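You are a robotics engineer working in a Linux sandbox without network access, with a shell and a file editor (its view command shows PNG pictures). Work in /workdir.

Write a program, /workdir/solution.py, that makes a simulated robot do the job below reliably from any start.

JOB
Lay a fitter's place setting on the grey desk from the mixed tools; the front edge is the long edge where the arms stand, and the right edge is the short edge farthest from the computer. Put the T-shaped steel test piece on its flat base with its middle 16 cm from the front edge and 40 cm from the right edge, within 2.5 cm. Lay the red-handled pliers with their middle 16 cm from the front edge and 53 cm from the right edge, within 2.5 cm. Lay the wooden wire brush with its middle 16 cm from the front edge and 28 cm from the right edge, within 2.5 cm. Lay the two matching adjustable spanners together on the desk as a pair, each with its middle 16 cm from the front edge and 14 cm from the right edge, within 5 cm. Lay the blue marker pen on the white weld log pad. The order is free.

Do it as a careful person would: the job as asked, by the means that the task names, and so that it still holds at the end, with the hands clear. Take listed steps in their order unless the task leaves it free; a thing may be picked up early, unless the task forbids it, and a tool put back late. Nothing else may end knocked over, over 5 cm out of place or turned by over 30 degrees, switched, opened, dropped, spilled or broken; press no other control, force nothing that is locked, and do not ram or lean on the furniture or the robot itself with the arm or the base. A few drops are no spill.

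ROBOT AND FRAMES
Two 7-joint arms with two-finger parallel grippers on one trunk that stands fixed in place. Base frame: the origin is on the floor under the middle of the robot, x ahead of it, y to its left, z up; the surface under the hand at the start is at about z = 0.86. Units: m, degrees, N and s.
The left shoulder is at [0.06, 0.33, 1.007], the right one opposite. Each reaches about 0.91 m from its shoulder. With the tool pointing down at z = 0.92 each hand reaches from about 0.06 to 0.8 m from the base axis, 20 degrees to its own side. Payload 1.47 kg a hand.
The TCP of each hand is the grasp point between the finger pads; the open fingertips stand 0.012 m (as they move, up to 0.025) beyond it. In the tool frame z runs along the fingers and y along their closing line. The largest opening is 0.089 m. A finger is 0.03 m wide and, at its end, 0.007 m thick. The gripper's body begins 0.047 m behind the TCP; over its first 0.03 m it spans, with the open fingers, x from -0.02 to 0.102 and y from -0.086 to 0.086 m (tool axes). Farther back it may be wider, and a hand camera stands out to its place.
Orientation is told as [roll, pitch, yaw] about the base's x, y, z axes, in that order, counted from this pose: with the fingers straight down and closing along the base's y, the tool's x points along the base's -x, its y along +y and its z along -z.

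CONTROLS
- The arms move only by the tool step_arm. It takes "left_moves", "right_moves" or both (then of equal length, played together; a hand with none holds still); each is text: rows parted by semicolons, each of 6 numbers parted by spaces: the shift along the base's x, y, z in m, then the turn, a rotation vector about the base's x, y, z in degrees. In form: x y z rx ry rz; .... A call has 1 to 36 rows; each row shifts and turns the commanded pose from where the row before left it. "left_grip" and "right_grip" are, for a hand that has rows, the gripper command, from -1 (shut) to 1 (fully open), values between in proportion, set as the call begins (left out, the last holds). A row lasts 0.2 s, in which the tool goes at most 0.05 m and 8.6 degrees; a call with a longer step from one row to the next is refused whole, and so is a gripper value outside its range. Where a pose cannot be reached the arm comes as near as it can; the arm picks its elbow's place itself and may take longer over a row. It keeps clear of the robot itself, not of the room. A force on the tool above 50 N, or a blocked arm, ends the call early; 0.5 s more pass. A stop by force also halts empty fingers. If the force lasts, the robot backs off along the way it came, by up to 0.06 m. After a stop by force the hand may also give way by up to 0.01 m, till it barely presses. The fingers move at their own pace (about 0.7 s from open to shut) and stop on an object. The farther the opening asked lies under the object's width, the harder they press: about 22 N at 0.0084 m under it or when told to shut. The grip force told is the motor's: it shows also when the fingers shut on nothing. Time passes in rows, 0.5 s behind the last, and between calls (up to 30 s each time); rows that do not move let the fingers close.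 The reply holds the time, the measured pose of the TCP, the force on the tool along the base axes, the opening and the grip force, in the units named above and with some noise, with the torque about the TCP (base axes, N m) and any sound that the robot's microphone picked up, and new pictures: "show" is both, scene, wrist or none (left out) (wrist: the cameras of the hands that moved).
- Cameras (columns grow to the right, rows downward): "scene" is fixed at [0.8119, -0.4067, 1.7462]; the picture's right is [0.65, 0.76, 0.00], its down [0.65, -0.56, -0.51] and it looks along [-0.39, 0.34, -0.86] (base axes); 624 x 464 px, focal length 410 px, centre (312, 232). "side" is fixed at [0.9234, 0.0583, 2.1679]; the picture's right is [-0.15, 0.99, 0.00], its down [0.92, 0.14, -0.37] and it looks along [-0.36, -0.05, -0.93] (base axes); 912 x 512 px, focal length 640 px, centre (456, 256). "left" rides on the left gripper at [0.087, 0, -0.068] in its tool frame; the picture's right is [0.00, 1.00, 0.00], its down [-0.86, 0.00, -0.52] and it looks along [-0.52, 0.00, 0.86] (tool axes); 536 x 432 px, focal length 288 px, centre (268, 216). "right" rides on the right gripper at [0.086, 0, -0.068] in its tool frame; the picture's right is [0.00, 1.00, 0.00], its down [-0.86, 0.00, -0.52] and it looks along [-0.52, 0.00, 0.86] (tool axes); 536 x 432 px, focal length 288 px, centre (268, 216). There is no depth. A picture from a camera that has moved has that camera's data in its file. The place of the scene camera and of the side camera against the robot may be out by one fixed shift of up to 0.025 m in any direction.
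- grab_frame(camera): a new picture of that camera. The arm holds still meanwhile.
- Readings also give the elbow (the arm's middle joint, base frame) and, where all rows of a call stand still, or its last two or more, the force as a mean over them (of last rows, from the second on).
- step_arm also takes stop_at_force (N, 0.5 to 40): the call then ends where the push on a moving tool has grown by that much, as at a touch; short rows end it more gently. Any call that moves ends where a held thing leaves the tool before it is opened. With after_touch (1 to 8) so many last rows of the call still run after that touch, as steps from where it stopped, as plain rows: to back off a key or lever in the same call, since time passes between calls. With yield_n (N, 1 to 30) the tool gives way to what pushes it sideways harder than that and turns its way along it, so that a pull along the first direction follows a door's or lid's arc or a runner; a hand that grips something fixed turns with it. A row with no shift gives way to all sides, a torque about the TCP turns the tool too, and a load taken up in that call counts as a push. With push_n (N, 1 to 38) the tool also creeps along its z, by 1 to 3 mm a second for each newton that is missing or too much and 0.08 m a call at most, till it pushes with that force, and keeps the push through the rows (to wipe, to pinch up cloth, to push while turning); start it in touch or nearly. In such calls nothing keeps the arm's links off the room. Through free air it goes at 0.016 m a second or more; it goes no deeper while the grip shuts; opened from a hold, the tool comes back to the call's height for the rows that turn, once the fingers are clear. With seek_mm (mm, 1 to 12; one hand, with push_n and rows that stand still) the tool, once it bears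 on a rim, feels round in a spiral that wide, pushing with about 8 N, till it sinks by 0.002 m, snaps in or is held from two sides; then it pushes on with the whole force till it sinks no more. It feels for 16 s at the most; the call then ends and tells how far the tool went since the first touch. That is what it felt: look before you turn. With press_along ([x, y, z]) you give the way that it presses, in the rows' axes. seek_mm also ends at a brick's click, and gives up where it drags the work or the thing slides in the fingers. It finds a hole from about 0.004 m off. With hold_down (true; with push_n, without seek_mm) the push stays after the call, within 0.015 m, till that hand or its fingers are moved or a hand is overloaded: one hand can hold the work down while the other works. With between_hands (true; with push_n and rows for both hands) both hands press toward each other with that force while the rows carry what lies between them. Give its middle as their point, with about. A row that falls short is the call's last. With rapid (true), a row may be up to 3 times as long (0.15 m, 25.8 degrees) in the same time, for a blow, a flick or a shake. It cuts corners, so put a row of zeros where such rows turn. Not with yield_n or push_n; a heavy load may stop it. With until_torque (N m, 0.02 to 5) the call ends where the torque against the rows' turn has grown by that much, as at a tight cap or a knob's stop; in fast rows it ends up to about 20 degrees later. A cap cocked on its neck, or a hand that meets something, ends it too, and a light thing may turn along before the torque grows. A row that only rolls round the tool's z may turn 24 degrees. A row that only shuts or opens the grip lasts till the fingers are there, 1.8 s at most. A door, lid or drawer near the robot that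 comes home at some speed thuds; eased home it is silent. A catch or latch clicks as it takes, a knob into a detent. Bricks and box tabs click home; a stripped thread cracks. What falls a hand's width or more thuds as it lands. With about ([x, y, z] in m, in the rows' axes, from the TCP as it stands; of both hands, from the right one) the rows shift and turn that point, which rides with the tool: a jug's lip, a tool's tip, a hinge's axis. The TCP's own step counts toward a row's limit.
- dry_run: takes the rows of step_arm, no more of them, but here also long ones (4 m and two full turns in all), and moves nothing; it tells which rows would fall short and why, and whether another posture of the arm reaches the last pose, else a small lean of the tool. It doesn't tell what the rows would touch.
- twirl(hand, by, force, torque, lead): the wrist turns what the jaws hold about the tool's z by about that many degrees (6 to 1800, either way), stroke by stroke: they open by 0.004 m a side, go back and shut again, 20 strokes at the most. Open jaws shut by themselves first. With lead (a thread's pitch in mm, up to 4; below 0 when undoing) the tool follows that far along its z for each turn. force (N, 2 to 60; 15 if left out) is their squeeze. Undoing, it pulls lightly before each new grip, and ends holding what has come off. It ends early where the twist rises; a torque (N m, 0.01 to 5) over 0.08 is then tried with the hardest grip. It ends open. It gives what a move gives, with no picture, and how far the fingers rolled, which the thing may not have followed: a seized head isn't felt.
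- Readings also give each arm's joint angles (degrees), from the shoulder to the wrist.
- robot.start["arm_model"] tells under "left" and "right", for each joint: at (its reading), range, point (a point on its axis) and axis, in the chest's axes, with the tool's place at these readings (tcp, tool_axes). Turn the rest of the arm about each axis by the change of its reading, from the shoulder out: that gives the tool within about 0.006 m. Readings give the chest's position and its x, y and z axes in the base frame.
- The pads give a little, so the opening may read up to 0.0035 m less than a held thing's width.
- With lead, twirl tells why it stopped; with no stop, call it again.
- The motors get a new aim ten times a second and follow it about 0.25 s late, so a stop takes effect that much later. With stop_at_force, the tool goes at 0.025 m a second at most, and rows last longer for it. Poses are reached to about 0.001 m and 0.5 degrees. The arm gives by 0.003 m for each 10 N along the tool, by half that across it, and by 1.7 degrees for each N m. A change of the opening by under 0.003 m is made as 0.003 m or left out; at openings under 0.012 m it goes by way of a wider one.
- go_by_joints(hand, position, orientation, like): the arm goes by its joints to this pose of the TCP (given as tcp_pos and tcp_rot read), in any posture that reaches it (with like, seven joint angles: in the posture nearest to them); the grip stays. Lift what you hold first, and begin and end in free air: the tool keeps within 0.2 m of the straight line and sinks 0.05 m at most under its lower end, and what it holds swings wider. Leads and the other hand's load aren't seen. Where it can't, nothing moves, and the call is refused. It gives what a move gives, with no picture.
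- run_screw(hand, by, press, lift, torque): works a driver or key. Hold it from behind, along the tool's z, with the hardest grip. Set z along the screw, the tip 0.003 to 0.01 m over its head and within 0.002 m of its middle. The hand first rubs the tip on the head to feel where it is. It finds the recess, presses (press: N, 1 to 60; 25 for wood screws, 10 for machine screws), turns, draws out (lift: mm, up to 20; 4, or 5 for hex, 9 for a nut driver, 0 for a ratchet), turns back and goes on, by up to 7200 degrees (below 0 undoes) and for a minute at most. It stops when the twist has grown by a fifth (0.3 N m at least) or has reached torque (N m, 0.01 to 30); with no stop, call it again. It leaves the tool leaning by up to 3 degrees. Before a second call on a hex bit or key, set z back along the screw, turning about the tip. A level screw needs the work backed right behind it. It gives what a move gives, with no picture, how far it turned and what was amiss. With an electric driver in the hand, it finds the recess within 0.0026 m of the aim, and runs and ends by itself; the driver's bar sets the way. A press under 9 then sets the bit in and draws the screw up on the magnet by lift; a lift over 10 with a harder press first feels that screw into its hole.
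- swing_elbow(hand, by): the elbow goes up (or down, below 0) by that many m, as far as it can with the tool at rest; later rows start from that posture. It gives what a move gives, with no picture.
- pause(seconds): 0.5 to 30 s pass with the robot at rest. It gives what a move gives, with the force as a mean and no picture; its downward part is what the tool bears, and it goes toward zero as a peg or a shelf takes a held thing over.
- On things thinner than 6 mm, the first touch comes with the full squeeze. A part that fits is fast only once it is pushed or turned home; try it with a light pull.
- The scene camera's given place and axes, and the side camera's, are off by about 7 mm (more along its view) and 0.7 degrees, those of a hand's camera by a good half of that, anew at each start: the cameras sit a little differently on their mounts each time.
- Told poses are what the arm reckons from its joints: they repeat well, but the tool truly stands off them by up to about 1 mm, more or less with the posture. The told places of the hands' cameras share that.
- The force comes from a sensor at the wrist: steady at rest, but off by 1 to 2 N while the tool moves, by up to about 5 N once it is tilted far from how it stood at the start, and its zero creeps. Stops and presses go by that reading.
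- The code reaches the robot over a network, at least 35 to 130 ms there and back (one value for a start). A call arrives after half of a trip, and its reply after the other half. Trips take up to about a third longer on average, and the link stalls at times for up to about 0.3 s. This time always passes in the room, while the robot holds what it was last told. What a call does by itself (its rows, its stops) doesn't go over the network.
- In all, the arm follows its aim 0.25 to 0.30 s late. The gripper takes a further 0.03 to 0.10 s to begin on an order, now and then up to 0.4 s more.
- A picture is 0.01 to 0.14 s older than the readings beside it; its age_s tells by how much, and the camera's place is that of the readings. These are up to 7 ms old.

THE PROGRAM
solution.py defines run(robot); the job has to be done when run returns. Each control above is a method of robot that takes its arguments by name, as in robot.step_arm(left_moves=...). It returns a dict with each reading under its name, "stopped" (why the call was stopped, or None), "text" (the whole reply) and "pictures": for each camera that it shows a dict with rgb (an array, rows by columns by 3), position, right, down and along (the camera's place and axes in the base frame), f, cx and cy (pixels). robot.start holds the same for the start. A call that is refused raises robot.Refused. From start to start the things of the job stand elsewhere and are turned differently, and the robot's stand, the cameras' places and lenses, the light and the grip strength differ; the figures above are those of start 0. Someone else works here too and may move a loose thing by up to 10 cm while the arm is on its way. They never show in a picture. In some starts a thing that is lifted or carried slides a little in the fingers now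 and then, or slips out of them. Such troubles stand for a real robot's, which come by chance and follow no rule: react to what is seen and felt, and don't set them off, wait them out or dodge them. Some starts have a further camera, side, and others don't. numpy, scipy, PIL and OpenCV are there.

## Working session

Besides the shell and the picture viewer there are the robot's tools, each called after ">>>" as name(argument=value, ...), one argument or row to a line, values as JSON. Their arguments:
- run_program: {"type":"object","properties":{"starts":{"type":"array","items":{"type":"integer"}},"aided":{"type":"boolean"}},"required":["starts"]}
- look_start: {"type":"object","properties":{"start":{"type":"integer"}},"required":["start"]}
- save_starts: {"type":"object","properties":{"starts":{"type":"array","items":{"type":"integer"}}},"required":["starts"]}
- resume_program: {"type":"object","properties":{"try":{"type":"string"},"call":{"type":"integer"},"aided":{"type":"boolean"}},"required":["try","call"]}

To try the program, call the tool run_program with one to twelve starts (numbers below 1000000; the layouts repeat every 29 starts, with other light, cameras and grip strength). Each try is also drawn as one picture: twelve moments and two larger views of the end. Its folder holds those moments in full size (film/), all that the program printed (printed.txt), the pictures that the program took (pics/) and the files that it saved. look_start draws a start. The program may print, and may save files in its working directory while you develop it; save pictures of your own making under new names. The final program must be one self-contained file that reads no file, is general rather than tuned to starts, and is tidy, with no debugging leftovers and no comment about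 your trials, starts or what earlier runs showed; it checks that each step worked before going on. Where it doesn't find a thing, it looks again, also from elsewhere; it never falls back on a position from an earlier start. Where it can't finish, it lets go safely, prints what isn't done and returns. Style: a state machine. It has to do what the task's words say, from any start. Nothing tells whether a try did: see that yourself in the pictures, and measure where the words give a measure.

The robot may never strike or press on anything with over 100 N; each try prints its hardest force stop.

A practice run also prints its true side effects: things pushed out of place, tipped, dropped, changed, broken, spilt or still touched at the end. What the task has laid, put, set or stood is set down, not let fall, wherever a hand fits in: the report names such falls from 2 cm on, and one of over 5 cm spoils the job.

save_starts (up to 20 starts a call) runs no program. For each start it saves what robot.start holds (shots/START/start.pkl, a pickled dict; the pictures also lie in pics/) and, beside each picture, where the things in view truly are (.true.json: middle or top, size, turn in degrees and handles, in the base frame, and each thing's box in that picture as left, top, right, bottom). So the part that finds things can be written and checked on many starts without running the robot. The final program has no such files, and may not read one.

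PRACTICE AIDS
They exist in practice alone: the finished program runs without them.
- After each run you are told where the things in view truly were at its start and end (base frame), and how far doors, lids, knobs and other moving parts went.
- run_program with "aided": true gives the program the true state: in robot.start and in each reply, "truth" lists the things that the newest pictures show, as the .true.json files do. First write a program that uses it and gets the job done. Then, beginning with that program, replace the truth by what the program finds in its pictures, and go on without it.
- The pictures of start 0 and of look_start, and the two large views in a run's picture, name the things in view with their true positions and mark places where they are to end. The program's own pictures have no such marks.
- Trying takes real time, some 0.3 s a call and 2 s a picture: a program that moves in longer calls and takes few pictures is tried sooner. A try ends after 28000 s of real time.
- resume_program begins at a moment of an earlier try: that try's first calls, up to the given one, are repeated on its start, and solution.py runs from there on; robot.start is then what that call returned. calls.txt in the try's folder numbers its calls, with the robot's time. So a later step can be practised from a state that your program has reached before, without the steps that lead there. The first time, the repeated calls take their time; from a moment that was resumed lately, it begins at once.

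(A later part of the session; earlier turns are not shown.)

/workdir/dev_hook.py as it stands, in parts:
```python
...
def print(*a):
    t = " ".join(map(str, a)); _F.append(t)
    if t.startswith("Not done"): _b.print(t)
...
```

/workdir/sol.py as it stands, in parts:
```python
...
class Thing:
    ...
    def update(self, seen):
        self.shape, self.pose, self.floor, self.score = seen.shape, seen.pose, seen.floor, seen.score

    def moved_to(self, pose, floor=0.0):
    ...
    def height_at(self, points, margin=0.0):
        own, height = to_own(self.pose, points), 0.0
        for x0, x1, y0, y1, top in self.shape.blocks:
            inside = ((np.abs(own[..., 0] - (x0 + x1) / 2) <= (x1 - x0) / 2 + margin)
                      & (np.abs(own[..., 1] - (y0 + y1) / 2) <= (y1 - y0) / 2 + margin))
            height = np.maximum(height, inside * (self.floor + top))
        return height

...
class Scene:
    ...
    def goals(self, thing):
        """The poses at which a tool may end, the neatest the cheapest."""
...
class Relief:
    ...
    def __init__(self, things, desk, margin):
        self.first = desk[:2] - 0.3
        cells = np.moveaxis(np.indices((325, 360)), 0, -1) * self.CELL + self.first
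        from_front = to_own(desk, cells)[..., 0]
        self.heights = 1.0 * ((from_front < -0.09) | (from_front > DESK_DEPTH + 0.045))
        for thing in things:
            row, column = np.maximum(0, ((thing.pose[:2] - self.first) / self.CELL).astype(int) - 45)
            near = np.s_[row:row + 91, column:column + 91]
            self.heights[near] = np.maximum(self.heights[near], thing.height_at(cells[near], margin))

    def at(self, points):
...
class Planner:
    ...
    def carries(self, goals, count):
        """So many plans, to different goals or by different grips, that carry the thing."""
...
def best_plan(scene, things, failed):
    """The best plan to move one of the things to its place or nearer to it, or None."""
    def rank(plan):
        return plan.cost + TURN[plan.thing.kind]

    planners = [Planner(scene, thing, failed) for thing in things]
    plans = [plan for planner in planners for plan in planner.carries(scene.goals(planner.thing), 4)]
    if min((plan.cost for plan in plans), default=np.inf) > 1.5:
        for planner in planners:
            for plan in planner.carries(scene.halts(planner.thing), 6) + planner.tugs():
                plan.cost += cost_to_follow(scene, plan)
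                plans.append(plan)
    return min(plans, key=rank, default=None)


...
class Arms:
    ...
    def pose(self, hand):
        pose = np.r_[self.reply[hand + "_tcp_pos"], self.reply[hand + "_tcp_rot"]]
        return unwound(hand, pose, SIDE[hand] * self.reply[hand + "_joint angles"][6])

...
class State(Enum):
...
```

```bash
cd /workdir && cat src/g_arms.py src/h_machine.py; cat dev_hook.py; cat verdict.py; cat brief.py
```

```text
# ---------------------------------------------------------------------------------------------
# Moving the arms

# The longest step of a row, as a hand pose.
FREE_PACE = np.repeat([0.045, 6.5], 3)
CARRY_PACE = np.repeat([0.025, 5.0], 3)
TOUCH_PACE = np.repeat([0.005, 2.0], 3)
MOST_ROWS = 36
TRAVEL_Z = DESK_Z + 0.115
HOVER_BACK, HOVER_ASIDE = 0.10, 0.025


def rows_through(poses, pace):
    """The rows of step_arm for a path through hand poses."""
    path = np.r_[poses[:1], in_steps(poses, pace)]
    turns = Rotation.from_euler("xyz", path[:, 3:], degrees=True)
    return np.c_[np.diff(path[:, :3], axis=0), (turns[1:] * turns[:-1].inv()).as_rotvec(degrees=True)]


def as_text(rows):
    return "; ".join(" ".join(f"{value:.5f}" for value in row) for row in rows)


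class Arms:
    """Both arms with their latest readings."""

    def __init__(self, robot):
        self.robot, self.reply = robot, robot.start
        self.front_edge = 0.3

    def pose(self, hand):
        pose = np.r_[self.reply[hand + "_tcp_pos"], self.reply[hand + "_tcp_rot"]]
        return unwound(hand, pose, SIDE[hand] * self.reply[hand + "_joint angles"][6])

    def opening(self, hand):
        return self.reply[hand + "_grip_width"]

    def holds(self, hand):
        """Whether the fingers press on something."""
        return self.opening(hand) > 0.0025 and self.reply[hand + "_gripper_force"] > 5

    def is_at(self, hand, pose, within=0.005):
        off = self.pose(hand) - pose
        return np.linalg.norm(off[:3]) < within and np.abs(wrap(off[3:])).max() < 4

    def play(self, rows, opening=None, **options):
        """Play each hand's rows together; tells whether they ran to their end."""
        count = max(map(len, rows.values()))
        rows = {hand: np.pad(own, ((0, count - len(own)), (0, 0))) for hand, own in rows.items()}
        if opening is not None:
            options.update({hand + "_grip": 2 * opening / FULLY_OPEN - 1 for hand in rows})
        for first in range(0, count, MOST_ROWS):
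            moves = {hand + "_moves": as_text(own[first:first + MOST_ROWS])
                     for hand, own in rows.items()}
            self.reply = self.robot.step_arm(**moves, **options)
            if self.reply["stopped"]:
                return False
        return True

    def move(self, paths, pace=FREE_PACE, **options):
        """Take each hand through its poses; tells whether nothing stopped them."""
        return self.play({hand: rows_through(np.array([self.pose(hand), *path]), pace)
                          for hand, path in paths.items()}, **options)

    def feel_to(self, hand, path, force, **options):
        """Move slowly, and stop at a touch of that force."""
        return self.move({hand: path}, TOUCH_PACE, stop_at_force=force, **options)

    def travel(self, targets, **options):
        """Take empty hands to poses, above all that is on the desk; tells whether they arrived."""
        paths = {}
        for hand, target in targets.items():
            start = self.pose(hand)
            ends = [raised(pose, max(0.0, TRAVEL_Z - pose[2])) for pose in (start, target)]
            way = in_steps(np.array([start, *ends]), 0.9 * FREE_PACE)
            paths[hand] = [eased(hand, pose, self.front_edge) for pose in way] + [target]
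        self.move(paths, **options)
        return all(self.is_at(hand, target, 0.01) for hand, target in targets.items())

    def hover_over(self, hand, pose):
        """The hand pose from which the camera sees the whole of a thing that lies at the hand."""
        toward_camera = np.r_[tool_axes(pose[3:])[:2, 0], np.zeros(4)]
        hover = backed_off(pose, HOVER_BACK) + HOVER_ASIDE * toward_camera
        return eased(hand, hover, self.front_edge)

    def set_opening(self, hand, opening):
        self.play({hand: np.zeros((1, 6))}, opening)

    def shots(self, hands):
        self.play({hand: np.zeros((1, 6)) for hand in hands}, show="wrist")
        return [Shot(self.reply, hand) for hand in hands]

    def can_follow(self, hand, path):
        """Whether the robot tells that every pose of a path is in reach."""
        rows = rows_through(np.array([self.pose(hand), *path]), np.repeat([0.2, 45], 3))
        reply = self.robot.dry_run(**{hand + "_moves": as_text(rows)})
        return "fall short" not in reply["text"]


# ---------------------------------------------------------------------------------------------
# The state machine

# Poses of the left hand to look from; the right hand takes their mirror images.
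LOOKOUTS = [(0.50, 0.22, 1.16, 0, 12, 180), (0.66, 0.20, 1.14, 0, 34, 180),
            (0.42, 0.27, 1.15, 0, 0, 180)]
CLOSER_LOOKOUTS = [(0.40, 0.24, 1.05, 0, -5, 160), (0.52, 0.16, 1.05, 0, 14, 165),
                   (0.66, 0.16, 1.04, 0, 28, 175), (0.68, 0.32, 1.04, 0, 28, 180),
                   (0.50, 0.34, 1.06, 0, 10, 180)]
PARKED = {"left": np.array([0.46, 0.56, 1.12, 0, 0, 200]),
          "right": np.array([0.18, -0.60, 1.16, 0, 0, -230])}
MOST_TRIES = 7
MOST_SURVEYS = 12


def for_hand(hand, pose):
    side = SIDE[hand]
    return np.array(pose, float) * [1, side, 1, side, 1, side]


class State(Enum):
    SURVEY = auto()
    CHOOSE = auto()
    APPROACH = auto()
    REACH = auto()
    TUG = auto()
    GRASP = auto()
    CARRY = auto()
    CARRY_BACK = auto()
    SET_DOWN = auto()
    LET_GO = auto()
    CHECK = auto()
    GIVE_UP = auto()
    FINISH = auto()
    END = auto()


class Job:
    """Each state is a method that does one step, checks it and names the next state."""

    def __init__(self, robot):
        self.arms = Arms(robot)
        self.mounts = {}
        self.scene = None
        self.plan = None
        self.failed = []
        self.tries = Counter()
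        self.surveys = 0
        self.just_surveyed = False
        self.barred = False
        self.doubted = None
        self.left_at = None

    def run(self):
        state = State.SURVEY
        while state is not State.END:
            try:
                state = self.step(state)
            except self.arms.robot.Refused as refusal:
                print(f"Not done: the robot refused a move in {state.name}: {refusal}")
                state = {State.GIVE_UP: State.FINISH, State.FINISH: State.END}.get(state, State.GIVE_UP)

    def step(self, state):
        return getattr(self, state.name.lower())()

    def fail(self, state):
        """Note that the plan did not work, so that another grip is chosen next."""
        self.failed.append(self.plan)
        return state

    # Looking

    def tour(self, lookouts):
        """Pictures of both hand cameras from each lookout."""
        shots = []
        for lookout in lookouts:
            self.arms.travel({hand: for_hand(hand, lookout) for hand in HANDS}, opening=FULLY_OPEN)
            shots += self.arms.shots(HANDS)
        return shots

    def look(self):
        """A view from the working hand."""
        hand = self.plan.hand
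        view = View(self.arms.shots([hand])[0], self.mounts[hand])
        view.keep_to(self.scene.desk)
        return view

    def sight(self, view, thing, pose):
        """The thing as the view shows it around a pose, or None."""
        others = [other for other in self.scene.things if other is not thing]
        expected = thing.moved_to(pose, floor_at(thing.kind, pose, others))
        return find_near(view, expected, others, self.scene.desk)

    def neighbour_moved(self, view):
        """Whether another thing that should be in full view is no longer where it was."""
        return any(other is not self.plan.thing and share_seen([view], other) > 0.85
                   and not still_there(view, other) for other in self.scene.things)

    # States

    def survey(self):
        """Find the desk and all that is on it; look closer if something is missing."""
        self.surveys += 1
        views = []
        for lookouts in (LOOKOUTS, CLOSER_LOOKOUTS):
            shots = self.tour(lookouts)
            for hand in set(HANDS) - set(self.mounts):
                self.mounts[hand] = Mount([shot for shot in shots if shot.hand == hand])
            views += [View(shot, self.mounts[shot.hand]) for shot in shots]
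            desk = self.scene.desk if self.scene else find_desk(views)
            if desk is not None:
                for view in views:
                    view.keep_to(desk)
                self.scene, self.arms.front_edge = Scene(desk, find_all(views, desk)), desk[0]
                if not self.scene.missing():
                    break
        self.just_surveyed = True
        return State.CHOOSE if self.scene else State.FINISH

    def choose(self):
        """Plan the next move, or see that none is left."""
        things = [thing for thing in self.scene.out_of_place()
                  if self.tries[thing.kind] < MOST_TRIES * thing.kind.count]
        self.plan, self.barred = best_plan(self.scene, things, self.failed), False
        if self.plan:
            return State.APPROACH
        if self.just_surveyed or self.surveys >= MOST_SURVEYS:
            return State.FINISH
        return State.SURVEY

    def approach(self):
        """Go over the thing, the other hand out of the way, and see that all lies as it did."""
        plan, thing, arms = self.plan, self.plan.thing, self.arms
        fresh, self.just_surveyed = self.just_surveyed, False
        self.tries[thing.kind] += 1
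        for hand in HANDS:
            if hand != plan.hand and not arms.is_at(hand, PARKED[hand], 0.02):
                arms.travel({hand: PARKED[hand]})
        if not arms.travel({plan.hand: arms.hover_over(plan.hand, plan.pick)}, opening=FULLY_OPEN):
            return self.fail(State.CHOOSE)
        view = self.look()
        seen = self.sight(view, thing, thing.pose)
        if not seen or (not fresh and self.neighbour_moved(view)):
            return State.SURVEY
        moved = differ(thing.kind, thing.pose, seen.pose)
        thing.update(seen)
        if moved:
            return State.CHOOSE
        plan.aim()
        if not arms.can_follow(plan.hand, [plan.pick, *plan.route, plan.place]):
            return self.fail(State.CHOOSE)
        return State.REACH

    def reach(self):
        """Slide the fingers down beside the thing, and see that it still lies there.

        A close view shows little of it: a doubt is settled from above, and not raised twice."""
        plan, thing, arms = self.plan, self.plan.thing, self.arms
        arms.feel_to(plan.hand, [plan.clear_of(plan.pick), plan.pick], 4, opening=plan.opening)
        if not arms.is_at(plan.hand, plan.pick):
            return self.fail(State.LET_GO)
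        if plan.tug:
            return State.TUG
        settled = self.doubted is not None and not differ(thing.kind, thing.pose, self.doubted)
        if settled or still_there(self.look(), thing):
            return State.GRASP
        self.doubted = thing.pose
        return State.LET_GO

    def tug(self):
        """Draw the thing nearer with the sides of the fingers."""
        plan, arms = self.plan, self.arms
        arms.feel_to(plan.hand, [plan.place], 12)
        return State.LET_GO if arms.is_at(plan.hand, plan.place) else self.fail(State.LET_GO)

    def grasp(self):
        """Close the fingers and see from their opening that they hold the thing."""
        hand, width = self.plan.hand, self.plan.thing.shape.width
        self.arms.set_opening(hand, 0.0)
        if self.arms.holds(hand) and abs(self.arms.opening(hand) - width) < 0.008:
            return State.CARRY
        return self.fail(State.LET_GO)

    def carry(self):
        """Take the thing along the route, low over the desk."""
        plan, arms = self.plan, self.arms
        arms.move({plan.hand: plan.route}, CARRY_PACE)
        if not arms.holds(plan.hand):
            return State.LET_GO
        return State.SET_DOWN if arms.is_at(plan.hand, plan.route[-1], 0.01) else State.CARRY_BACK

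    def carry_back(self):
        """The way or the place is barred: take the thing back to where it lay."""
        plan, self.barred = self.plan, True
        way = in_steps(np.array(plan.route[::-1]), CARRY_PACE)
        nearest = np.argmin(np.linalg.norm((way - self.arms.pose(plan.hand)) / CARRY_PACE, axis=1))
        self.arms.move({plan.hand: way[nearest:]}, 1.5 * CARRY_PACE)
        pose = self.arms.pose(plan.hand)
        plan.place = raised(pose, plan.pick[2] - pose[2])
        return self.fail(State.SET_DOWN)

    def set_down(self):
        """Lower the thing until it is borne; if that comes much too early, something lies there."""
        plan, arms = self.plan, self.arms
        for force in (8, 12):
            arms.feel_to(plan.hand, [raised(plan.place, -0.001)], force)
            too_high = arms.pose(plan.hand)[2] - plan.place[2]
            if too_high < 0.004:
                break
        if too_high > 0.007 and arms.holds(plan.hand) and not self.barred:
            return State.CARRY_BACK
        return State.LET_GO

    def let_go(self):
        """Open the fingers and draw back."""
        plan, arms = self.plan, self.arms
        arms.set_opening(plan.hand, plan.opening)
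        self.left_at = arms.pose(plan.hand)
        path = [plan.clear_of(self.left_at), arms.hover_over(plan.hand, self.left_at)]
        arms.move({plan.hand: path}, CARRY_PACE)
        arms.set_opening(plan.hand, FULLY_OPEN)
        return State.CHECK

    def check(self):
        """See where the thing has come to lie."""
        thing = self.plan.thing
        seen = self.sight(self.look(), thing, self.plan.thing_at(self.left_at))
        if not seen or self.barred:
            return State.SURVEY
        thing.update(seen)
        return State.CHOOSE

    def give_up(self):
        """Lower what a hand still holds until it is borne, and let go of it."""
        for hand in filter(self.arms.holds, HANDS):
            self.arms.feel_to(hand, [raised(self.arms.pose(hand), -0.06)], 8)
            self.arms.set_opening(hand, self.plan.opening)
        return State.FINISH

    def finish(self):
        """Tell what is not done, and take the hands clear."""
        if not self.scene:
            print("Not done: the desk was not found.")
        else:
            for kind in self.scene.missing():
                print(f"Not done: the {kind.name} was not found.")
            for thing in self.scene.out_of_place(reserve=0.0):
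                print(f"Not done: the {thing.kind.name} is not at its place.")
        self.arms.travel({hand: for_hand(hand, LOOKOUTS[-1]) for hand in HANDS})
        return State.END


def run(robot):
    Job(robot).run()


# ======================= DEV ONLY =======================
import pickle as _pk, time as _time
np.set_printoptions(precision=3, suppress=True, linewidth=220)
_LOG = {"shots": [], "truth": None}
import builtins as _b
_F = []
def print(*a):
    t = " ".join(map(str, a)); _F.append(t)
    if t.startswith("Not done"): _b.print(t)
def _tr(reply):
    t = reply.get("truth")
    if t is None: return []
    if isinstance(t, dict): t = t.get("things", t)
    return t
class _Spy:
    def __init__(s, robot): s.r = robot; s.start = robot.start; s.Refused = robot.Refused; s.known = {}; s.n = 0
    def __getattr__(s, name):
        f = getattr(s.r, name)
        def g(**k):
            r = f(**k); s.n += 1
            if name == "dry_run":
                if "fall short" in r["text"]: print("   dry:", r["text"][:300])
                return r
            hs = [h for h in HANDS if h + "_moves" in k] or HANDS
            if len(hs) == 1 or r["stopped"]:
              for h in hs:
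                print(f"   #{s.n} t{r.get('clock',0):.0f} {h[0]} n{k.get(h+'_moves','').count(';')+1} g{k.get(h+'_grip',9):.2f}", r[h + "_tcp_pos"], r[h + "_tcp_rot"], "F", r[h + "_force"], "M", r[h+"_moment"], "w", r[h + "_grip_width"], r[h + "_gripper_force"], "J7", r[h + "_joint angles"][6], "E", r[h + "_elbow"][0], (r["stopped"] or "")[:160])
            if r.get("pictures"):
                keep = {kk: v for kk, v in r.items() if kk not in ("pictures", "text")}
                keep["pictures"] = {c: {kk: (np.asarray(v, np.uint8) if kk == "rgb" else v) for kk, v in p.items()} for c, p in r["pictures"].items()}
                keep["state"] = _LOG.get("state"); keep["thing"] = _LOG.get("thing"); keep["n"] = s.n
                _LOG["shots"].append(keep)
                if "truth" in r: _LOG["truth"] = _tr(r)
            return r
        return g
def _err(thing):
    best = None
    for t in _LOG["truth"] or []:
        if t["name"] == thing.kind.name.replace("plain ", ""):
            c = np.array(t["centre"][:2])
            if t["name"] == "pliers": c = to_base(np.r_[c, t["yaw"]], [0, .008])[0]
            e = np.r_[(thing.pose[:2] - c) * 1000, wrap(thing.pose[2] - t["yaw"], thing.kind.period)]
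            if best is None or np.hypot(*e[:2]) < np.hypot(*best[0][:2]): best = (e, t)
    return "" if best is None else f"err {best[0].round(0)} z{best[1]['centre'][2]} tilt{best[1].get('tilt')}"
_step = Job.step
def _logged(self, state):
    _LOG["state"] = state.name
    t = _time.process_time()
    _LOG["thing"] = self.plan and (self.plan.thing.kind.name, self.plan.thing.pose.copy(), self.plan.thing.floor, self.scene.desk)
    nxt = _step(self, state)
    extra = ""
    p = self.plan
    if state is State.SURVEY and self.scene:
        extra = f"desk {self.scene.desk}" + "".join(f"\n      {t.kind.name} {t.pose} s{t.score:.2f} fl{t.floor} {_err(t)}" for t in self.scene.things)
    elif state is State.CHOOSE and p:
        extra = f"PLAN {p.thing.kind.name} {p.hand}{' TUG' if p.tug else ''} grip {p.grip} from {p.thing.pose} to {p.goal.pose} cost {p.cost:.2f} lift {(p.route[-1][2]-p.grip[2]-DESK_Z)*1000:.0f} turn {p.place[5]-p.pick[5]:.0f}"
    elif state.name in ("APPROACH", "CHECK", "GRASP", "REACH") and p:
        extra = f"{p.thing.kind.name} {p.thing.pose} s{p.thing.score:.2f} {_err(p.thing)}"
        if state.name == "CHECK": extra += f" offgoal {((p.thing.pose-p.goal.pose)[:2]*1000).round(0)} {wrap(p.thing.pose[2]-p.goal.pose[2]):.0f}"
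    print(f"{state.name} -> {nxt.name} cpu{_time.process_time()-t:.1f} {extra}")
    return nxt
Job.step = _logged
_run = run
def run(robot):
    try: _run(_Spy(robot))
    finally:
        _pk.dump(_LOG["shots"], open("shots.pkl", "wb")); open("log.txt", "w").write("\n".join(_F))

_still = still_there
def still_there(view, thing):
    fit = refit(view, thing)
    ok = _still(view, thing)
    print(("   nb " if ok else "   ! nb ") + f"{_LOG['state']} {thing.kind.name} s{fit.score:.2f} d{((fit.pose-thing.pose)[:2]*1000).round(0)} {fit.pose[2]-thing.pose[2]:.0f} share {share_seen([view], thing):.2f}")
    return ok
_near = find_near
def find_near(view, expected, others, desk):
    f = _near(view, expected, others, desk)
    print("   near " + _LOG["state"] + " " + expected.kind.name + (" None" if f is None else f" s{f.score:.2f} d{((f.pose-expected.pose)[:2]*1000).round(0)} {wrap(f.pose[2]-expected.pose[2]):.0f}{' SHAPE%d' % f.kind.shapes.index(f.shape) if f.shape is not f.kind.shapes[0] else ''}"))
    return f
import pickle,numpy as np
def verdict(d):
    S=pickle.load(open(d+'/shots.pkl','rb'))
    if not S or 'truth' not in S[0]: return 'no truth'
    def gather(shots):
        T=[]
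        for s in shots:
            for t in s['truth']:
                c=np.array(t.get('centre',t.get('top')))
                if not any(u['name']==t['name'] and np.linalg.norm(u['c']-c)<.02 for u in T): T.append(dict(t,c=c))
        return T
    n=0
    while len(S[-1-n]['pictures'])==2 and n<len(S)-1: n+=1
    A,B=gather(S[:3]),gather(S[-n:])
    top=[t for t in A+B if 'desk' in t['name'] and 'top' in t['name']][0]['c']; out=[]; bad=False
    for name,dd,tol,cnt in (('steel test piece',.4,25,1),('pliers',.53,25,1),('wire brush',.28,25,1),('adjustable spanner',.14,50,2)):
        ts=[t for t in B if t['name']==name]; bad|=len(ts)!=cnt
        for t in ts:
            e=1000*np.linalg.norm(t['c'][:2]-[top[0]-.18,top[1]-.3+dd]); bad|=e>tol; out.append(f"{name[:3]} {e:.0f}"+(f" tilt{t['tilt']}" if t['tilt']>4 else ''))
    m=[t for t in B if t['name']=='marker pen']; p=[t for t in B if t['name']=='weld log pad']
    if m and p: e=1000*np.linalg.norm(m[0]['c'][:2]-p[0]['c'][:2]); out.append(f'mar {e:.0f}'); bad|=abs(m[0]['c'][2]-.881)>.002
    else: bad=True
    for t in B:
        if t['name'] in('spanner','hex key','weld log pad'):
            for u in A:
                if u['name']==t['name']:
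                    e=1000*np.linalg.norm(u['c']-t['c']); a=abs((u['yaw']-t['yaw']+180)%360-180)
                    if e>4 or a>3: out.append(f"[{t['name']} moved {e:.0f} {a:.0f}]")
    return ('BAD ' if bad else 'ok ')+', '.join(out)
import sys,re,glob
from verdict import verdict
NORMAL={'SURVEY -> CHOOSE','CHOOSE -> APPROACH','APPROACH -> REACH','REACH -> GRASP','GRASP -> CARRY','CARRY -> SET_DOWN','SET_DOWN -> LET_GO','LET_GO -> CHECK','CHECK -> CHOOSE','CHOOSE -> SURVEY','CHOOSE -> FINISH','FINISH -> END','CARRY -> CARRY','REACH -> TUG','TUG -> LET_GO'}
for d in sorted(glob.glob(f'runs/{sys.argv[1]}_start*'),key=lambda d:int(d.split('start')[1])):
    if len(sys.argv)>2 and d.split('start')[1] not in sys.argv[2:]: continue
    L=open(d+'/log.txt').read().split('\n'); print('==',d[5:],verdict(d)); plan=''; skip=False; minE=9; front=None; seq=[]
    for i,l in enumerate(L):
        m=re.match(r'(\w+ -> \w+)',l)
        if 'desk [' in l: front=float(l.split('desk [')[1].split()[0])
        if 'PLAN' in l:
            plan=l.split('PLAN ')[1]; seq.append(plan[:3]+('L' if ' left ' in plan else 'R')+('t' if 'TUG' in plan else ''))
        e=re.match(r'   #\d+ t\d+ l .* E (\S+)',l)
        if e: minE=min(minE,float(e.group(1)))
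        if 'held thing left' in l: continue
        if m and m.group(1)=='CARRY -> LET_GO': seq[-1]+='(slip)'; skip=True
        elif m and m.group(1)=='REACH -> LET_GO': seq[-1]+='(reach)'; skip=True
        elif m and m.group(1)=='CHECK -> CHOOSE' and skip: skip=False
        elif m and m.group(1) not in NORMAL: print('  !',re.sub(r' +',' ',l)[:150],'|',re.sub(r' +',' ',plan)[:60])
        elif l.startswith('   #') and re.search(r'E \S+ \S',l) and not any(x.startswith('SET_DOWN -> LET_GO') for x in L[i+1:i+2]): print('  s',re.sub(r' +',' ',re.sub(r'M \[.*?\]|J7 \S+|stopped in row \d+ \(.*?\):|the force on the tool changed by as much.*','',l))[:160])
        elif l.startswith('   dry') or l.startswith('Not done') or (l.startswith('   !') and 'REACH' not in l): print('  ',l[:200])
        elif m and m.group(1)=='CHECK -> CHOOSE':
            o=[float(v) for v in re.search(r'offgoal \[(.*?)\]',l).group(1).split()]; a=float(l.split()[-1])
            if max(map(abs,o))>9 or abs(a)>5: print('  c',re.sub(r' +',' ',l)[22:])
        if 'err [' in l:
            o=[float(v) for v in re.search(r'err \[(.*?)\]',l).group(1).split()]
            if (max(map(abs,o[:2]))>8 or abs(o[2])>4) and not l.startswith(('GRASP','REACH')): print('  e',re.sub(r' +',' ',l)[:130])
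    print('  ',' '.join(seq),'| elbow room %.3f'%(minE-(front-.37)))
```

```bash
cd /workdir && python3 - <<'EOF'
import re
def sub(path, old, new):
    s=open(path).read(); assert s.count(old)==1,(path,old,s.count(old)); open(path,'w').write(s.replace(old,new))
sub('src/d_find.py',"""        self.shape, self.pose, self.floor, self.score = seen.shape, seen.pose, seen.floor, seen.score
""","""        self.shape, self.pose = seen.shape, seen.pose
        self.floor, self.score = seen.floor, seen.score
""")
sub('src/e_places.py',"""            row, column = np.maximum(0, ((thing.pose[:2] - self.first) / self.CELL).astype(int) - 45)
            near = np.s_[row:row + 91, column:column + 91]
            self.heights[near] = np.maximum(self.heights[near], thing.height_at(cells[near], margin))
""","""            middle = ((thing.pose[:2] - self.first) / self.CELL).astype(int)
            near = tuple(slice(max(0, index - 45), max(0, index + 46)) for index in middle)
            own = thing.height_at(cells[near], margin)
            self.heights[near] = np.maximum(self.heights[near], own)
""")
sub('src/f_plan.py',"""    plans = [plan for planner in planners for plan in planner.carries(scene.goals(planner.thing), 4)]
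""","""    plans = [plan for planner in planners
             for plan in planner.carries(scene.goals(planner.thing), 4)]
""")
sub('src/g_arms.py',"""    return np.c_[np.diff(path[:, :3], axis=0), (turns[1:] * turns[:-1].inv()).as_rotvec(degrees=True)]
""","""    steps = turns[1:] * turns[:-1].inv()
    return np.c_[np.diff(path[:, :3], axis=0), steps.as_rotvec(degrees=True)]
""")
sub('src/h_machine.py',"""                state = {State.GIVE_UP: State.FINISH, State.FINISH: State.END}.get(state, State.GIVE_UP)
""","""                state = AFTER_REFUSAL.get(state, State.GIVE_UP)
""")
sub('src/h_machine.py',"""    END = auto()

""","""    END = auto()


AFTER_REFUSAL = {State.GIVE_UP: State.FINISH, State.FINISH: State.END}

""")
EOF
./build.sh; awk 'length>100' sol.py; python3 -m pyflakes sol.py 2>&1 | head; python3 -m pycodestyle --max-line-length=100 sol.py 2>&1 | head; python3 - <<'EOF'
import ast,re
src=open('/workdir/sol.py').read()
t=ast.parse(src)
names=set()
for n in ast.walk(t):
    if isinstance(n,(ast.FunctionDef,ast.ClassDef)): names.add(n.name)
for n in t.body:
    if isinstance(n,ast.Assign):
        for x in ast.walk(n.targets[0]):
            if isinstance(x,ast.Name): names.add(x.id)
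for n in sorted(names):
    if len(re.findall(r'\b'+n+r'\b',src))<2: print('single use',n)
EOF
./dev.sh; ls runs | tail -3
```

```text
python3.13: No module named pyflakes
python3.13: No module named pycodestyle
single use __post_init__
single use approach
single use carry_back
single use check
single use choose
single use finish
single use give_up
single use grasp
single use let_go
single use set_down
single use survey
017_start110
017_start111
017_start112
```

>>> run_program(
  starts=[113,114,115,116,117,118,119,120,121,122,123,124],
  aided=true,
)

```text
start 113: the program ran to its end; ended at 261 s after 113 calls; force stops 0; side effects: none; picture: runs/018_start113/film.png
truly, at the start (base frame, m): steel test piece middle [0.568, -0.033, 0.882], turned 90.0 degrees; grey desk top top [0.64, -0.1, 0.86], turned 0.0 degrees; pliers middle [0.48, 0.2, 0.868], turned 0.0 degrees; wire brush middle [0.616, -0.25, 0.88], turned 0.0 degrees; adjustable spanner middle [0.714, -0.17, 0.868], turned 0.0 degrees; adjustable spanner middle [0.798, 0.062, 0.868], turned 151.0 degrees; marker pen middle [0.396, 0.299, 0.869], turned -122.0 degrees; weld log pad middle [0.627, 0.346, 0.866], turned -179.0 degrees
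truly, at the end (base frame, m): steel test piece middle [0.46, -0.001, 0.882], turned 180.0 degrees; grey desk top top [0.64, -0.1, 0.86], turned 0.0 degrees; pliers middle [0.457, 0.122, 0.868], turned 0.0 degrees; wire brush middle [0.457, -0.12, 0.88], turned 0.0 degrees; adjustable spanner middle [0.461, -0.292, 0.868], turned -1.0 degrees; adjustable spanner middle [0.462, -0.229, 0.868], turned 0.0 degrees; marker pen middle [0.629, 0.347, 0.881], turned -179.0 degrees; weld log pad middle [0.627, 0.346, 0.866], turned -178.0 degrees
truly, parts that move: desk drawer slides from 0 (shut) to 85 (open) mm: 0 at the start, 0 to 0 on the way, 0 at the end

start 114: the program ran to its end; ended at 229 s after 100 calls; force stops 0; side effects: none; picture: runs/018_start114/film.png
truly, at the start (base frame, m): steel test piece middle [0.489, -0.024, 0.882], turned 90.0 degrees; grey desk top top [0.59, -0.15, 0.86], turned 0.0 degrees; pliers middle [0.488, 0.196, 0.868], turned 0.0 degrees; wire brush middle [0.736, -0.369, 0.88], turned 0.0 degrees; adjustable spanner middle [0.717, -0.223, 0.868], turned -13.0 degrees; adjustable spanner middle [0.759, -0.043, 0.868], turned 174.0 degrees; marker pen middle [0.407, 0.325, 0.869], turned -119.0 degrees; weld log pad middle [0.792, 0.288, 0.866], turned -156.0 degrees
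truly, at the end (base frame, m): steel test piece middle [0.412, -0.048, 0.882], turned -1.0 degrees; grey desk top top [0.59, -0.15, 0.86], turned 0.0 degrees; pliers middle [0.41, 0.073, 0.868], turned -1.0 degrees; wire brush middle [0.408, -0.168, 0.88], turned 0.0 degrees; adjustable spanner middle [0.406, -0.341, 0.868], turned 1.0 degrees; adjustable spanner middle [0.412, -0.277, 0.868], turned 0.0 degrees; marker pen middle [0.777, 0.29, 0.881], turned -155.0 degrees; weld log pad middle [0.792, 0.288, 0.866], turned -156.0 degrees; spanner middle [0.691, -0.115, 0.864], turned 0.0 degrees
truly, parts that move: desk drawer slides from 0 (shut) to 85 (open) mm: 0 at the start, 0 to 0 on the way, 0 at the end

start 115: the program ran to its end; ended at 356 s after 159 calls; force stops 0; side effects: none; picture: runs/018_start115/film.png
truly, at the start (base frame, m): steel test piece middle [0.493, 0.09, 0.882], turned 90.0 degrees; grey desk top top [0.54, -0.1, 0.86], turned 0.0 degrees; pliers middle [0.302, 0.401, 0.868], turned 0.0 degrees; wire brush middle [0.653, -0.298, 0.88], turned 0.0 degrees; adjustable spanner middle [0.673, -0.216, 0.868], turned -8.0 degrees; adjustable spanner middle [0.681, 0.059, 0.868], turned 103.0 degrees; marker pen middle [0.251, 0.281, 0.869], turned 19.0 degrees; weld log pad middle [0.701, 0.306, 0.866], turned 169.0 degrees; spanner middle [0.68, -0.103, 0.864], turned 0.0 degrees
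truly, at the end (base frame, m): steel test piece middle [0.362, 0.001, 0.882], turned 0.0 degrees; grey desk top top [0.54, -0.1, 0.86], turned 0.0 degrees; pliers middle [0.37, 0.122, 0.868], turned 0.0 degrees; wire brush middle [0.357, -0.12, 0.88], turned 0.0 degrees; adjustable spanner middle [0.361, -0.293, 0.868], turned 1.0 degrees; adjustable spanner middle [0.362, -0.23, 0.868], turned 0.0 degrees; marker pen middle [0.704, 0.303, 0.881], turned -10.0 degrees; weld log pad middle [0.702, 0.305, 0.866], turned 169.0 degrees; spanner middle [0.68, -0.103, 0.864], turned 0.0 degrees
truly, parts that move: desk drawer slides from 0 (shut) to 85 (open) mm: 0 at the start, 0 to 0 on the way, 0 at the end

start 116: the program ran to its end; ended at 207 s after 90 calls; force stops 0; side effects: none; picture: runs/018_start116/film.png
truly, at the start (base frame, m): steel test piece middle [0.319, 0.077, 0.882], turned 90.0 degrees; grey desk top top [0.54, -0.15, 0.86], turned 0.0 degrees; pliers middle [0.373, 0.174, 0.868], turned 0.0 degrees; wire brush middle [0.676, -0.296, 0.88], turned 0.0 degrees; adjustable spanner middle [0.61, -0.22, 0.868], turned 0.0 degrees; adjustable spanner middle [0.61, -0.01, 0.868], turned 0.0 degrees; marker pen middle [0.455, 0.316, 0.869], turned 162.0 degrees; weld log pad middle [0.59, 0.165, 0.866], turned -7.0 degrees; spanner middle [0.64, -0.115, 0.864], turned 0.0 degrees
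truly, at the end (base frame, m): steel test piece middle [0.361, -0.052, 0.882], turned 0.0 degrees; grey desk top top [0.54, -0.15, 0.86], turned 0.0 degrees; pliers middle [0.361, 0.069, 0.868], turned 0.0 degrees; wire brush middle [0.356, -0.172, 0.88], turned 0.0 degrees; adjustable spanner middle [0.362, -0.345, 0.868], turned 0.0 degrees; adjustable spanner middle [0.362, -0.283, 0.868], turned 1.0 degrees; marker pen middle [0.589, 0.167, 0.881], turned 173.0 degrees; weld log pad middle [0.59, 0.165, 0.866], turned -7.0 degrees; spanner middle [0.64, -0.115, 0.864], turned 0.0 degrees
truly, parts that move: desk drawer slides from 0 (shut) to 85 (open) mm: 0 at the start, 0 to 0 on the way, 0 at the end

start 117: the program ran to its end; ended at 257 s after 122 calls; force stops 0; side effects: none; picture: runs/018_start117/film.png
truly, at the start (base frame, m): steel test piece middle [0.513, -0.026, 0.882], turned 90.0 degrees; grey desk top top [0.54, -0.15, 0.86], turned 0.0 degrees; pliers middle [0.599, 0.134, 0.868], turned 0.0 degrees; wire brush middle [0.705, -0.359, 0.88], turned 0.0 degrees; adjustable spanner middle [0.796, -0.238, 0.868], turned -169.0 degrees; adjustable spanner middle [0.749, 0.006, 0.868], turned -170.0 degrees; marker pen middle [0.248, 0.292, 0.869], turned -111.0 degrees; weld log pad middle [0.701, 0.285, 0.866], turned 8.0 degrees
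truly, at the end (base frame, m): steel test piece middle [0.36, -0.051, 0.882], turned -180.0 degrees; grey desk top top [0.54, -0.15, 0.86], turned 0.0 degrees; pliers middle [0.362, 0.072, 0.868], turned 0.0 degrees; wire brush middle [0.357, -0.17, 0.88], turned 0.0 degrees; adjustable spanner middle [0.361, -0.34, 0.868], turned -180.0 degrees; adjustable spanner middle [0.361, -0.279, 0.868], turned 180.0 degrees; marker pen middle [0.702, 0.288, 0.881], turned -172.0 degrees; weld log pad middle [0.701, 0.285, 0.866], turned 8.0 degrees
truly, parts that move: desk drawer slides from 0 (shut) to 85 (open) mm: 0 at the start, 0 to 0 on the way, 0 at the end

start 118: the program ran to its end; ended at 223 s after 92 calls; force stops 0; side effects: none; picture: runs/018_start118/film.png
truly, at the start (base frame, m): steel test piece middle [0.51, -0.009, 0.882], turned 90.0 degrees; grey desk top top [0.54, -0.1, 0.86], turned 0.0 degrees; pliers middle [0.523, 0.092, 0.868], turned 0.0 degrees; wire brush middle [0.581, -0.271, 0.88], turned 0.0 degrees; adjustable spanner middle [0.77, -0.239, 0.868], turned 90.0 degrees; adjustable spanner middle [0.736, -0.014, 0.868], turned 8.0 degrees; marker pen middle [0.388, 0.342, 0.869], turned -102.0 degrees; weld log pad middle [0.581, 0.342, 0.866], turned -99.0 degrees; spanner middle [0.68, -0.09, 0.864], turned 0.0 degrees
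truly, at the end (base frame, m): steel test piece middle [0.358, 0.001, 0.882], turned 0.0 degrees; grey desk top top [0.54, -0.1, 0.86], turned 0.0 degrees; pliers middle [0.36, 0.122, 0.868], turned 0.0 degrees; wire brush middle [0.357, -0.119, 0.88], turned 0.0 degrees; adjustable spanner middle [0.357, -0.292, 0.868], turned -1.0 degrees; adjustable spanner middle [0.355, -0.228, 0.868], turned 0.0 degrees; marker pen middle [0.578, 0.342, 0.881], turned -100.0 degrees; weld log pad middle [0.581, 0.342, 0.866], turned -99.0 degrees; spanner middle [0.68, -0.09, 0.864], turned 0.0 degrees
truly, parts that move: desk drawer slides from 0 (shut) to 85 (open) mm: 0 at the start, 0 to 0 on the way, 0 at the end

start 119: the program ran to its end; ended at 212 s after 90 calls; force stops 0; side effects: none; picture: runs/018_start119/film.png
truly, at the start (base frame, m): steel test piece middle [0.727, 0.118, 0.882], turned 90.0 degrees; grey desk top top [0.59, -0.15, 0.86], turned 0.0 degrees; pliers middle [0.523, 0.055, 0.868], turned 0.0 degrees; wire brush middle [0.655, -0.281, 0.88], turned 0.0 degrees; adjustable spanner middle [0.756, -0.22, 0.868], turned 0.0 degrees; adjustable spanner middle [0.739, -0.009, 0.868], turned 12.0 degrees; marker pen middle [0.465, 0.26, 0.869], turned 21.0 degrees; weld log pad middle [0.706, 0.285, 0.866], turned 8.0 degrees
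truly, at the end (base frame, m): steel test piece middle [0.413, -0.049, 0.882], turned 0.0 degrees; grey desk top top [0.59, -0.15, 0.86], turned 0.0 degrees; pliers middle [0.41, 0.073, 0.868], turned 1.0 degrees; wire brush middle [0.407, -0.169, 0.88], turned 0.0 degrees; adjustable spanner middle [0.412, -0.278, 0.868], turned 0.0 degrees; adjustable spanner middle [0.41, -0.342, 0.868], turned 0.0 degrees; marker pen middle [0.708, 0.283, 0.881], turned 8.0 degrees; weld log pad middle [0.707, 0.282, 0.866], turned 8.0 degrees
truly, parts that move: desk drawer slides from 0 (shut) to 85 (open) mm: 0 at the start, 0 to 0 on the way, 0 at the end

start 120: the program ran to its end; ended at 271 s after 122 calls; force stops 0; side effects: none; picture: runs/018_start120/film.png
truly, at the start (base frame, m): steel test piece middle [0.572, -0.069, 0.882], turned 90.0 degrees; grey desk top top [0.64, -0.1, 0.86], turned 0.0 degrees; pliers middle [0.488, 0.23, 0.868], turned 0.0 degrees; wire brush middle [0.837, -0.343, 0.88], turned 0.0 degrees; adjustable spanner middle [0.83, -0.208, 0.868], turned 151.0 degrees; adjustable spanner middle [0.796, 0.081, 0.868], turned -167.0 degrees; marker pen middle [0.518, 0.371, 0.869], turned 84.0 degrees; weld log pad middle [0.738, 0.3, 0.866], turned -6.0 degrees
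truly, at the end (base frame, m): steel test piece middle [0.463, 0.0, 0.882], turned -180.0 degrees; grey desk top top [0.64, -0.1, 0.86], turned 0.0 degrees; pliers middle [0.459, 0.124, 0.868], turned 0.0 degrees; wire brush middle [0.465, -0.12, 0.88], turned 0.0 degrees; adjustable spanner middle [0.465, -0.291, 0.868], turned 180.0 degrees; adjustable spanner middle [0.462, -0.226, 0.868], turned -180.0 degrees; marker pen middle [0.741, 0.302, 0.881], turned 174.0 degrees; weld log pad middle [0.738, 0.301, 0.866], turned -6.0 degrees
truly, parts that move: desk drawer slides from 0 (shut) to 85 (open) mm: 0 at the start, 0 to 0 on the way, 0 at the end

start 121: the program ran to its end; ended at 222 s after 99 calls; force stops 0; side effects: none; picture: runs/018_start121/film.png
truly, at the start (base frame, m): steel test piece middle [0.481, 0.115, 0.882], turned 90.0 degrees; grey desk top top [0.54, -0.1, 0.86], turned 0.0 degrees; pliers middle [0.387, 0.297, 0.868], turned 0.0 degrees; wire brush middle [0.762, -0.289, 0.88], turned 0.0 degrees; adjustable spanner middle [0.718, -0.191, 0.868], turned -7.0 degrees; adjustable spanner middle [0.667, -0.008, 0.868], turned -15.0 degrees; marker pen middle [0.272, 0.376, 0.869], turned 163.0 degrees; weld log pad middle [0.709, 0.334, 0.866], turned -46.0 degrees; spanner middle [0.68, -0.116, 0.864], turned 0.0 degrees
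truly, at the end (base frame, m): steel test piece middle [0.362, 0.0, 0.882], turned 0.0 degrees; grey desk top top [0.54, -0.1, 0.86], turned 0.0 degrees; pliers middle [0.352, 0.121, 0.868], turned 0.0 degrees; wire brush middle [0.362, -0.12, 0.88], turned 0.0 degrees; adjustable spanner middle [0.363, -0.294, 0.868], turned 1.0 degrees; adjustable spanner middle [0.364, -0.231, 0.868], turned 0.0 degrees; marker pen middle [0.696, 0.351, 0.881], turned 137.0 degrees; weld log pad middle [0.709, 0.334, 0.866], turned -46.0 degrees; spanner middle [0.68, -0.116, 0.864], turned 0.0 degrees
truly, parts that move: desk drawer slides from 0 (shut) to 85 (open) mm: 0 at the start, 0 to 0 on the way, 0 at the end

start 122: the program ran to its end; ended at 201 s after 88 calls; force stops 0; side effects: none; picture: runs/018_start122/film.png
truly, at the start (base frame, m): steel test piece middle [0.427, -0.028, 0.882], turned 90.0 degrees; grey desk top top [0.54, -0.15, 0.86], turned 0.0 degrees; pliers middle [0.296, 0.068, 0.868], turned 0.0 degrees; wire brush middle [0.575, -0.415, 0.88], turned 0.0 degrees; adjustable spanner middle [0.741, -0.32, 0.868], turned 162.0 degrees; adjustable spanner middle [0.776, -0.016, 0.868], turned -146.0 degrees; marker pen middle [0.333, 0.253, 0.869], turned 80.0 degrees; weld log pad middle [0.607, 0.271, 0.866], turned 166.0 degrees; spanner middle [0.68, -0.159, 0.864], turned 0.0 degrees
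truly, at the end (base frame, m): steel test piece middle [0.361, -0.051, 0.882], turned 0.0 degrees; grey desk top top [0.54, -0.15, 0.86], turned 0.0 degrees; pliers middle [0.361, 0.072, 0.868], turned 0.0 degrees; wire brush middle [0.357, -0.17, 0.88], turned -1.0 degrees; adjustable spanner middle [0.361, -0.341, 0.868], turned -180.0 degrees; adjustable spanner middle [0.362, -0.278, 0.868], turned 180.0 degrees; marker pen middle [0.61, 0.27, 0.881], turned 166.0 degrees; weld log pad middle [0.607, 0.271, 0.866], turned 166.0 degrees; spanner middle [0.68, -0.159, 0.864], turned 0.0 degrees
truly, parts that move: desk drawer slides from 0 (shut) to 85 (open) mm: 0 at the start, 0 to 0 on the way, 0 at the end

start 123: the program ran to its end; ended at 240 s after 100 calls; force stops 0; side effects: none; picture: runs/018_start123/film.png
truly, at the start (base frame, m): steel test piece middle [0.651, 0.075, 0.882], turned 90.0 degrees; grey desk top top [0.59, -0.15, 0.86], turned 0.0 degrees; pliers middle [0.373, 0.26, 0.868], turned 0.0 degrees; wire brush middle [0.773, -0.392, 0.88], turned 0.0 degrees; adjustable spanner middle [0.725, -0.294, 0.868], turned 12.0 degrees; adjustable spanner middle [0.799, -0.051, 0.868], turned 179.0 degrees; marker pen middle [0.505, 0.296, 0.869], turned 104.0 degrees; weld log pad middle [0.764, 0.278, 0.866], turned 90.0 degrees
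truly, at the end (base frame, m): steel test piece middle [0.41, -0.049, 0.882], turned 0.0 degrees; grey desk top top [0.59, -0.15, 0.86], turned 0.0 degrees; pliers middle [0.41, 0.074, 0.868], turned 0.0 degrees; wire brush middle [0.411, -0.168, 0.88], turned 0.0 degrees; adjustable spanner middle [0.412, -0.342, 0.868], turned 0.0 degrees; adjustable spanner middle [0.414, -0.278, 0.868], turned 0.0 degrees; marker pen middle [0.766, 0.281, 0.881], turned 104.0 degrees; weld log pad middle [0.764, 0.278, 0.866], turned 90.0 degrees; spanner middle [0.708, -0.115, 0.864], turned 0.0 degrees
truly, parts that move: desk drawer slides from 0 (shut) to 85 (open) mm: 0 at the start, 0 to 0 on the way, 0 at the end

start 124: the program ran to its end; ended at 222 s after 90 calls; force stops 0; side effects: none; picture: runs/018_start124/film.png
truly, at the start (base frame, m): steel test piece middle [0.46, 0.042, 0.882], turned 90.0 degrees; grey desk top top [0.59, -0.2, 0.86], turned 0.0 degrees; pliers middle [0.541, 0.141, 0.868], turned 0.0 degrees; wire brush middle [0.645, -0.378, 0.88], turned 0.0 degrees; adjustable spanner middle [0.717, -0.276, 0.868], turned -22.0 degrees; adjustable spanner middle [0.805, -0.038, 0.868], turned 173.0 degrees; marker pen middle [0.496, 0.275, 0.869], turned 162.0 degrees; weld log pad middle [0.776, 0.218, 0.866], turned -30.0 degrees
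truly, at the end (base frame, m): steel test piece middle [0.41, -0.099, 0.882], turned 0.0 degrees; grey desk top top [0.59, -0.2, 0.86], turned 0.0 degrees; pliers middle [0.412, 0.024, 0.868], turned 0.0 degrees; wire brush middle [0.408, -0.219, 0.88], turned 0.0 degrees; adjustable spanner middle [0.41, -0.39, 0.868], turned 180.0 degrees; adjustable spanner middle [0.409, -0.327, 0.868], turned -180.0 degrees; marker pen middle [0.777, 0.22, 0.881], turned 151.0 degrees; weld log pad middle [0.776, 0.218, 0.866], turned -30.0 degrees
truly, parts that move: desk drawer slides from 0 (shut) to 85 (open) mm: 0 at the start, 0 to 0 on the way, 0 at the end
```

```bash
cd /workdir && python3 brief.py 018
```

```text
== 018_start113 ok ste 1, pli 9, wir 3, adj 32, adj 31, mar 2
   pliL(slip) pliL marL wirR adjR steR adjL adjR | elbow room 0.062
== 018_start114 ok ste 3, pli 7, wir 3, adj 31, adj 33, mar 15
  s  #63 t145 r n6 g9.00 [0.4097, -0.043, 0.9049] [0.0, 0.2, 179.9] F [0.3, 0.1, -4.7] w 0.0048 26.9 E 0.1039 
   adjR(slip) adjR pliL marL(slip) steR adjR wirR | elbow room 0.082
== 018_start115 ok ste 2, pli 13, wir 3, adj 33, adj 30, mar 3
  s  #37 t99 l n22 g0.51 [0.3075, 0.4106, 0.893] [0.2, -0.2, -179.1] F [0.1, 0.1, 0.9] w 0.0671 0.1 E -0.092 
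  e CHECK -> CHOOSE cpu1.0 pliers [ 0.364 0.384 55.375] s0.74 err [ -6. 9. -13.] z0.868 tilt1 offgoal [ 3. 255.] 55
      ! nb APPROACH marker pen s0.19 d[3. 3.] -6 share 1.00
  ! APPROACH -> SURVEY cpu1.1 pliers [ 0.364 0.384 55.375] s0.74 err [ -6. 9. -13.] z0.868 tilt1 | pliers left grip [ 0.02 0. 0.024 0. 0. 180. ] from [ 0.364 0
  e APPROACH -> SURVEY cpu1.1 pliers [ 0.364 0.384 55.375] s0.74 err [ -6. 9. -13.] z0.868 tilt1
  e  pliers [ 0.36 0.384 56.5 ] s0.85 fl0.0 err [ -9. 9. -12.] z0.868 tilt1
  e APPROACH -> REACH cpu1.1 pliers [ 0.358 0.377 55.562] s0.80 err [-12. 2. -12.] z0.868 tilt1
  e APPROACH -> REACH cpu0.5 marker pen [ 0.594 0.303 347.938] s0.89 err [-9. 5. -0.] z0.88 tilt18
  s  #77 t191 l n24 g-0.19 [0.5944, 0.3031, 0.8967] [-0.1, 0.0, 167.9] F [0.1, 0.4, 0.9] w 0.0355 0.1 E 0.1922 
  s  #125 t283 r n6 g9.00 [0.3961, -0.1196, 0.907] [-0.3, 0.1, -179.9] F [-0.5, 0.3, 0.3] w 0.03 27.6 E 0.0699 
  s  #126 t284 r n2 g9.00 [0.396, -0.1193, 0.907] [0.1, 0.1, -179.8] F [-0.1, 0.3, 0.2] w 0.03 28.1 E 0.0701 
  ! SET_DOWN -> CARRY_BACK cpu0.0  | wire brush right grip [ 0.035 0. 0.039 0. 0. 180. ] from [ 0
  ! CARRY_BACK -> SET_DOWN cpu0.0  | wire brush right grip [ 0.035 0. 0.039 0. 0. 180. ] from [ 0
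  s  #128 t287 r n6 g9.00 [0.4819, -0.1441, 0.9199] [-0.1, -0.2, -178.7] F [0.0, -0.3, 0.5] w 0.0 22.5 E 0.114 
  ! CHECK -> SURVEY cpu0.3 wire brush [ 0.527 -0.165 2.25 ] s0.93 err [138. -36. -8.] z0.88 tilt0 offgoal [167. -45.] 2 | wire brush right grip [ 0.035 0. 0.039 0. 0. 180. ] from [ 0
  e CHECK -> SURVEY cpu0.3 wire brush [ 0.527 -0.165 2.25 ] s0.93 err [138. -36. -8.] z0.88 tilt0 offgoal [167. -45.] 2
   adjR adjL pliL(reach) pliL pliL marL(slip) marL(reach) marL steR wirR(slip) wirR wirL | elbow room 0.077
== 018_start116 ok ste 2, pli 11, wir 4, adj 35, adj 27, mar 2
   adjR adjR marL steR pliL wirR | elbow room 0.192
== 018_start117 ok ste 1, pli 8, wir 3, adj 30, adj 31, mar 3
  e  adjustable spanner [ 0.795 -0.231 196.5 ] s0.67 fl0.0 err [-1. 7. 6.] z0.868 tilt0
   pliL adjR adjL marL(slip) marL(slip) marL steR wirR(slip) wirR | elbow room 0.149
== 018_start118 ok ste 2, pli 8, wir 3, adj 32, adj 32, mar 3
      dry: left hand would fall short: row 1, 2, 3, 4, 5, 6, 7, 8 (row 1: joint 1 at its end (1 is at the shoulder); short by 0.035 m and 0.0 degrees; another posture of the arm reaches the last pose)
  ! APPROACH -> CHOOSE cpu0.4 adjustable spanner [ 0.733 -0.013 7.812] s0.83 err [-3. 1. -0.] z0.868 tilt0 | adjustable spanner left grip [ 0.001 0. 0.03 0. 28. 180. ] f
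   marL pliL wirR adjL adjR adjR steR | elbow room 0.122
== 018_start119 ok ste 3, pli 7, wir 3, adj 32, adj 32, mar 1
   pliL adjR marL wirR adjR steL | elbow room 0.192
== 018_start120 ok ste 3, pli 6, wir 5, adj 31, adj 34, mar 3
  s  #15 t43 l n6 g9.00 [0.4723, 0.1311, 0.8901] [-0.1, -0.1, -179.7] F [-0.4, 0.0, 0.7] w 0.0483 23.4 E 0.1228 
   pliL adjR marL adjL(slip) adjL(slip) adjL steL wirR | elbow room 0.150
== 018_start121 ok ste 2, pli 12, wir 2, adj 34, adj 29, mar 21
   adjR adjL(slip) adjL marL pliL steL wirR | elbow room 0.102
== 018_start122 ok ste 1, pli 8, wir 3, adj 31, adj 32, mar 3
   adjR pliL marL adjR steR wirR | elbow room 0.127
== 018_start123 ok ste 1, pli 6, wir 2, adj 32, adj 32, mar 4
   adjR pliL marL steL wirR adjR adjR | elbow room 0.120
== 018_start124 ok ste 1, pli 6, wir 2, adj 30, adj 33, mar 2
   adjL marL steR pliL wirR adjR | elbow room 0.170
```

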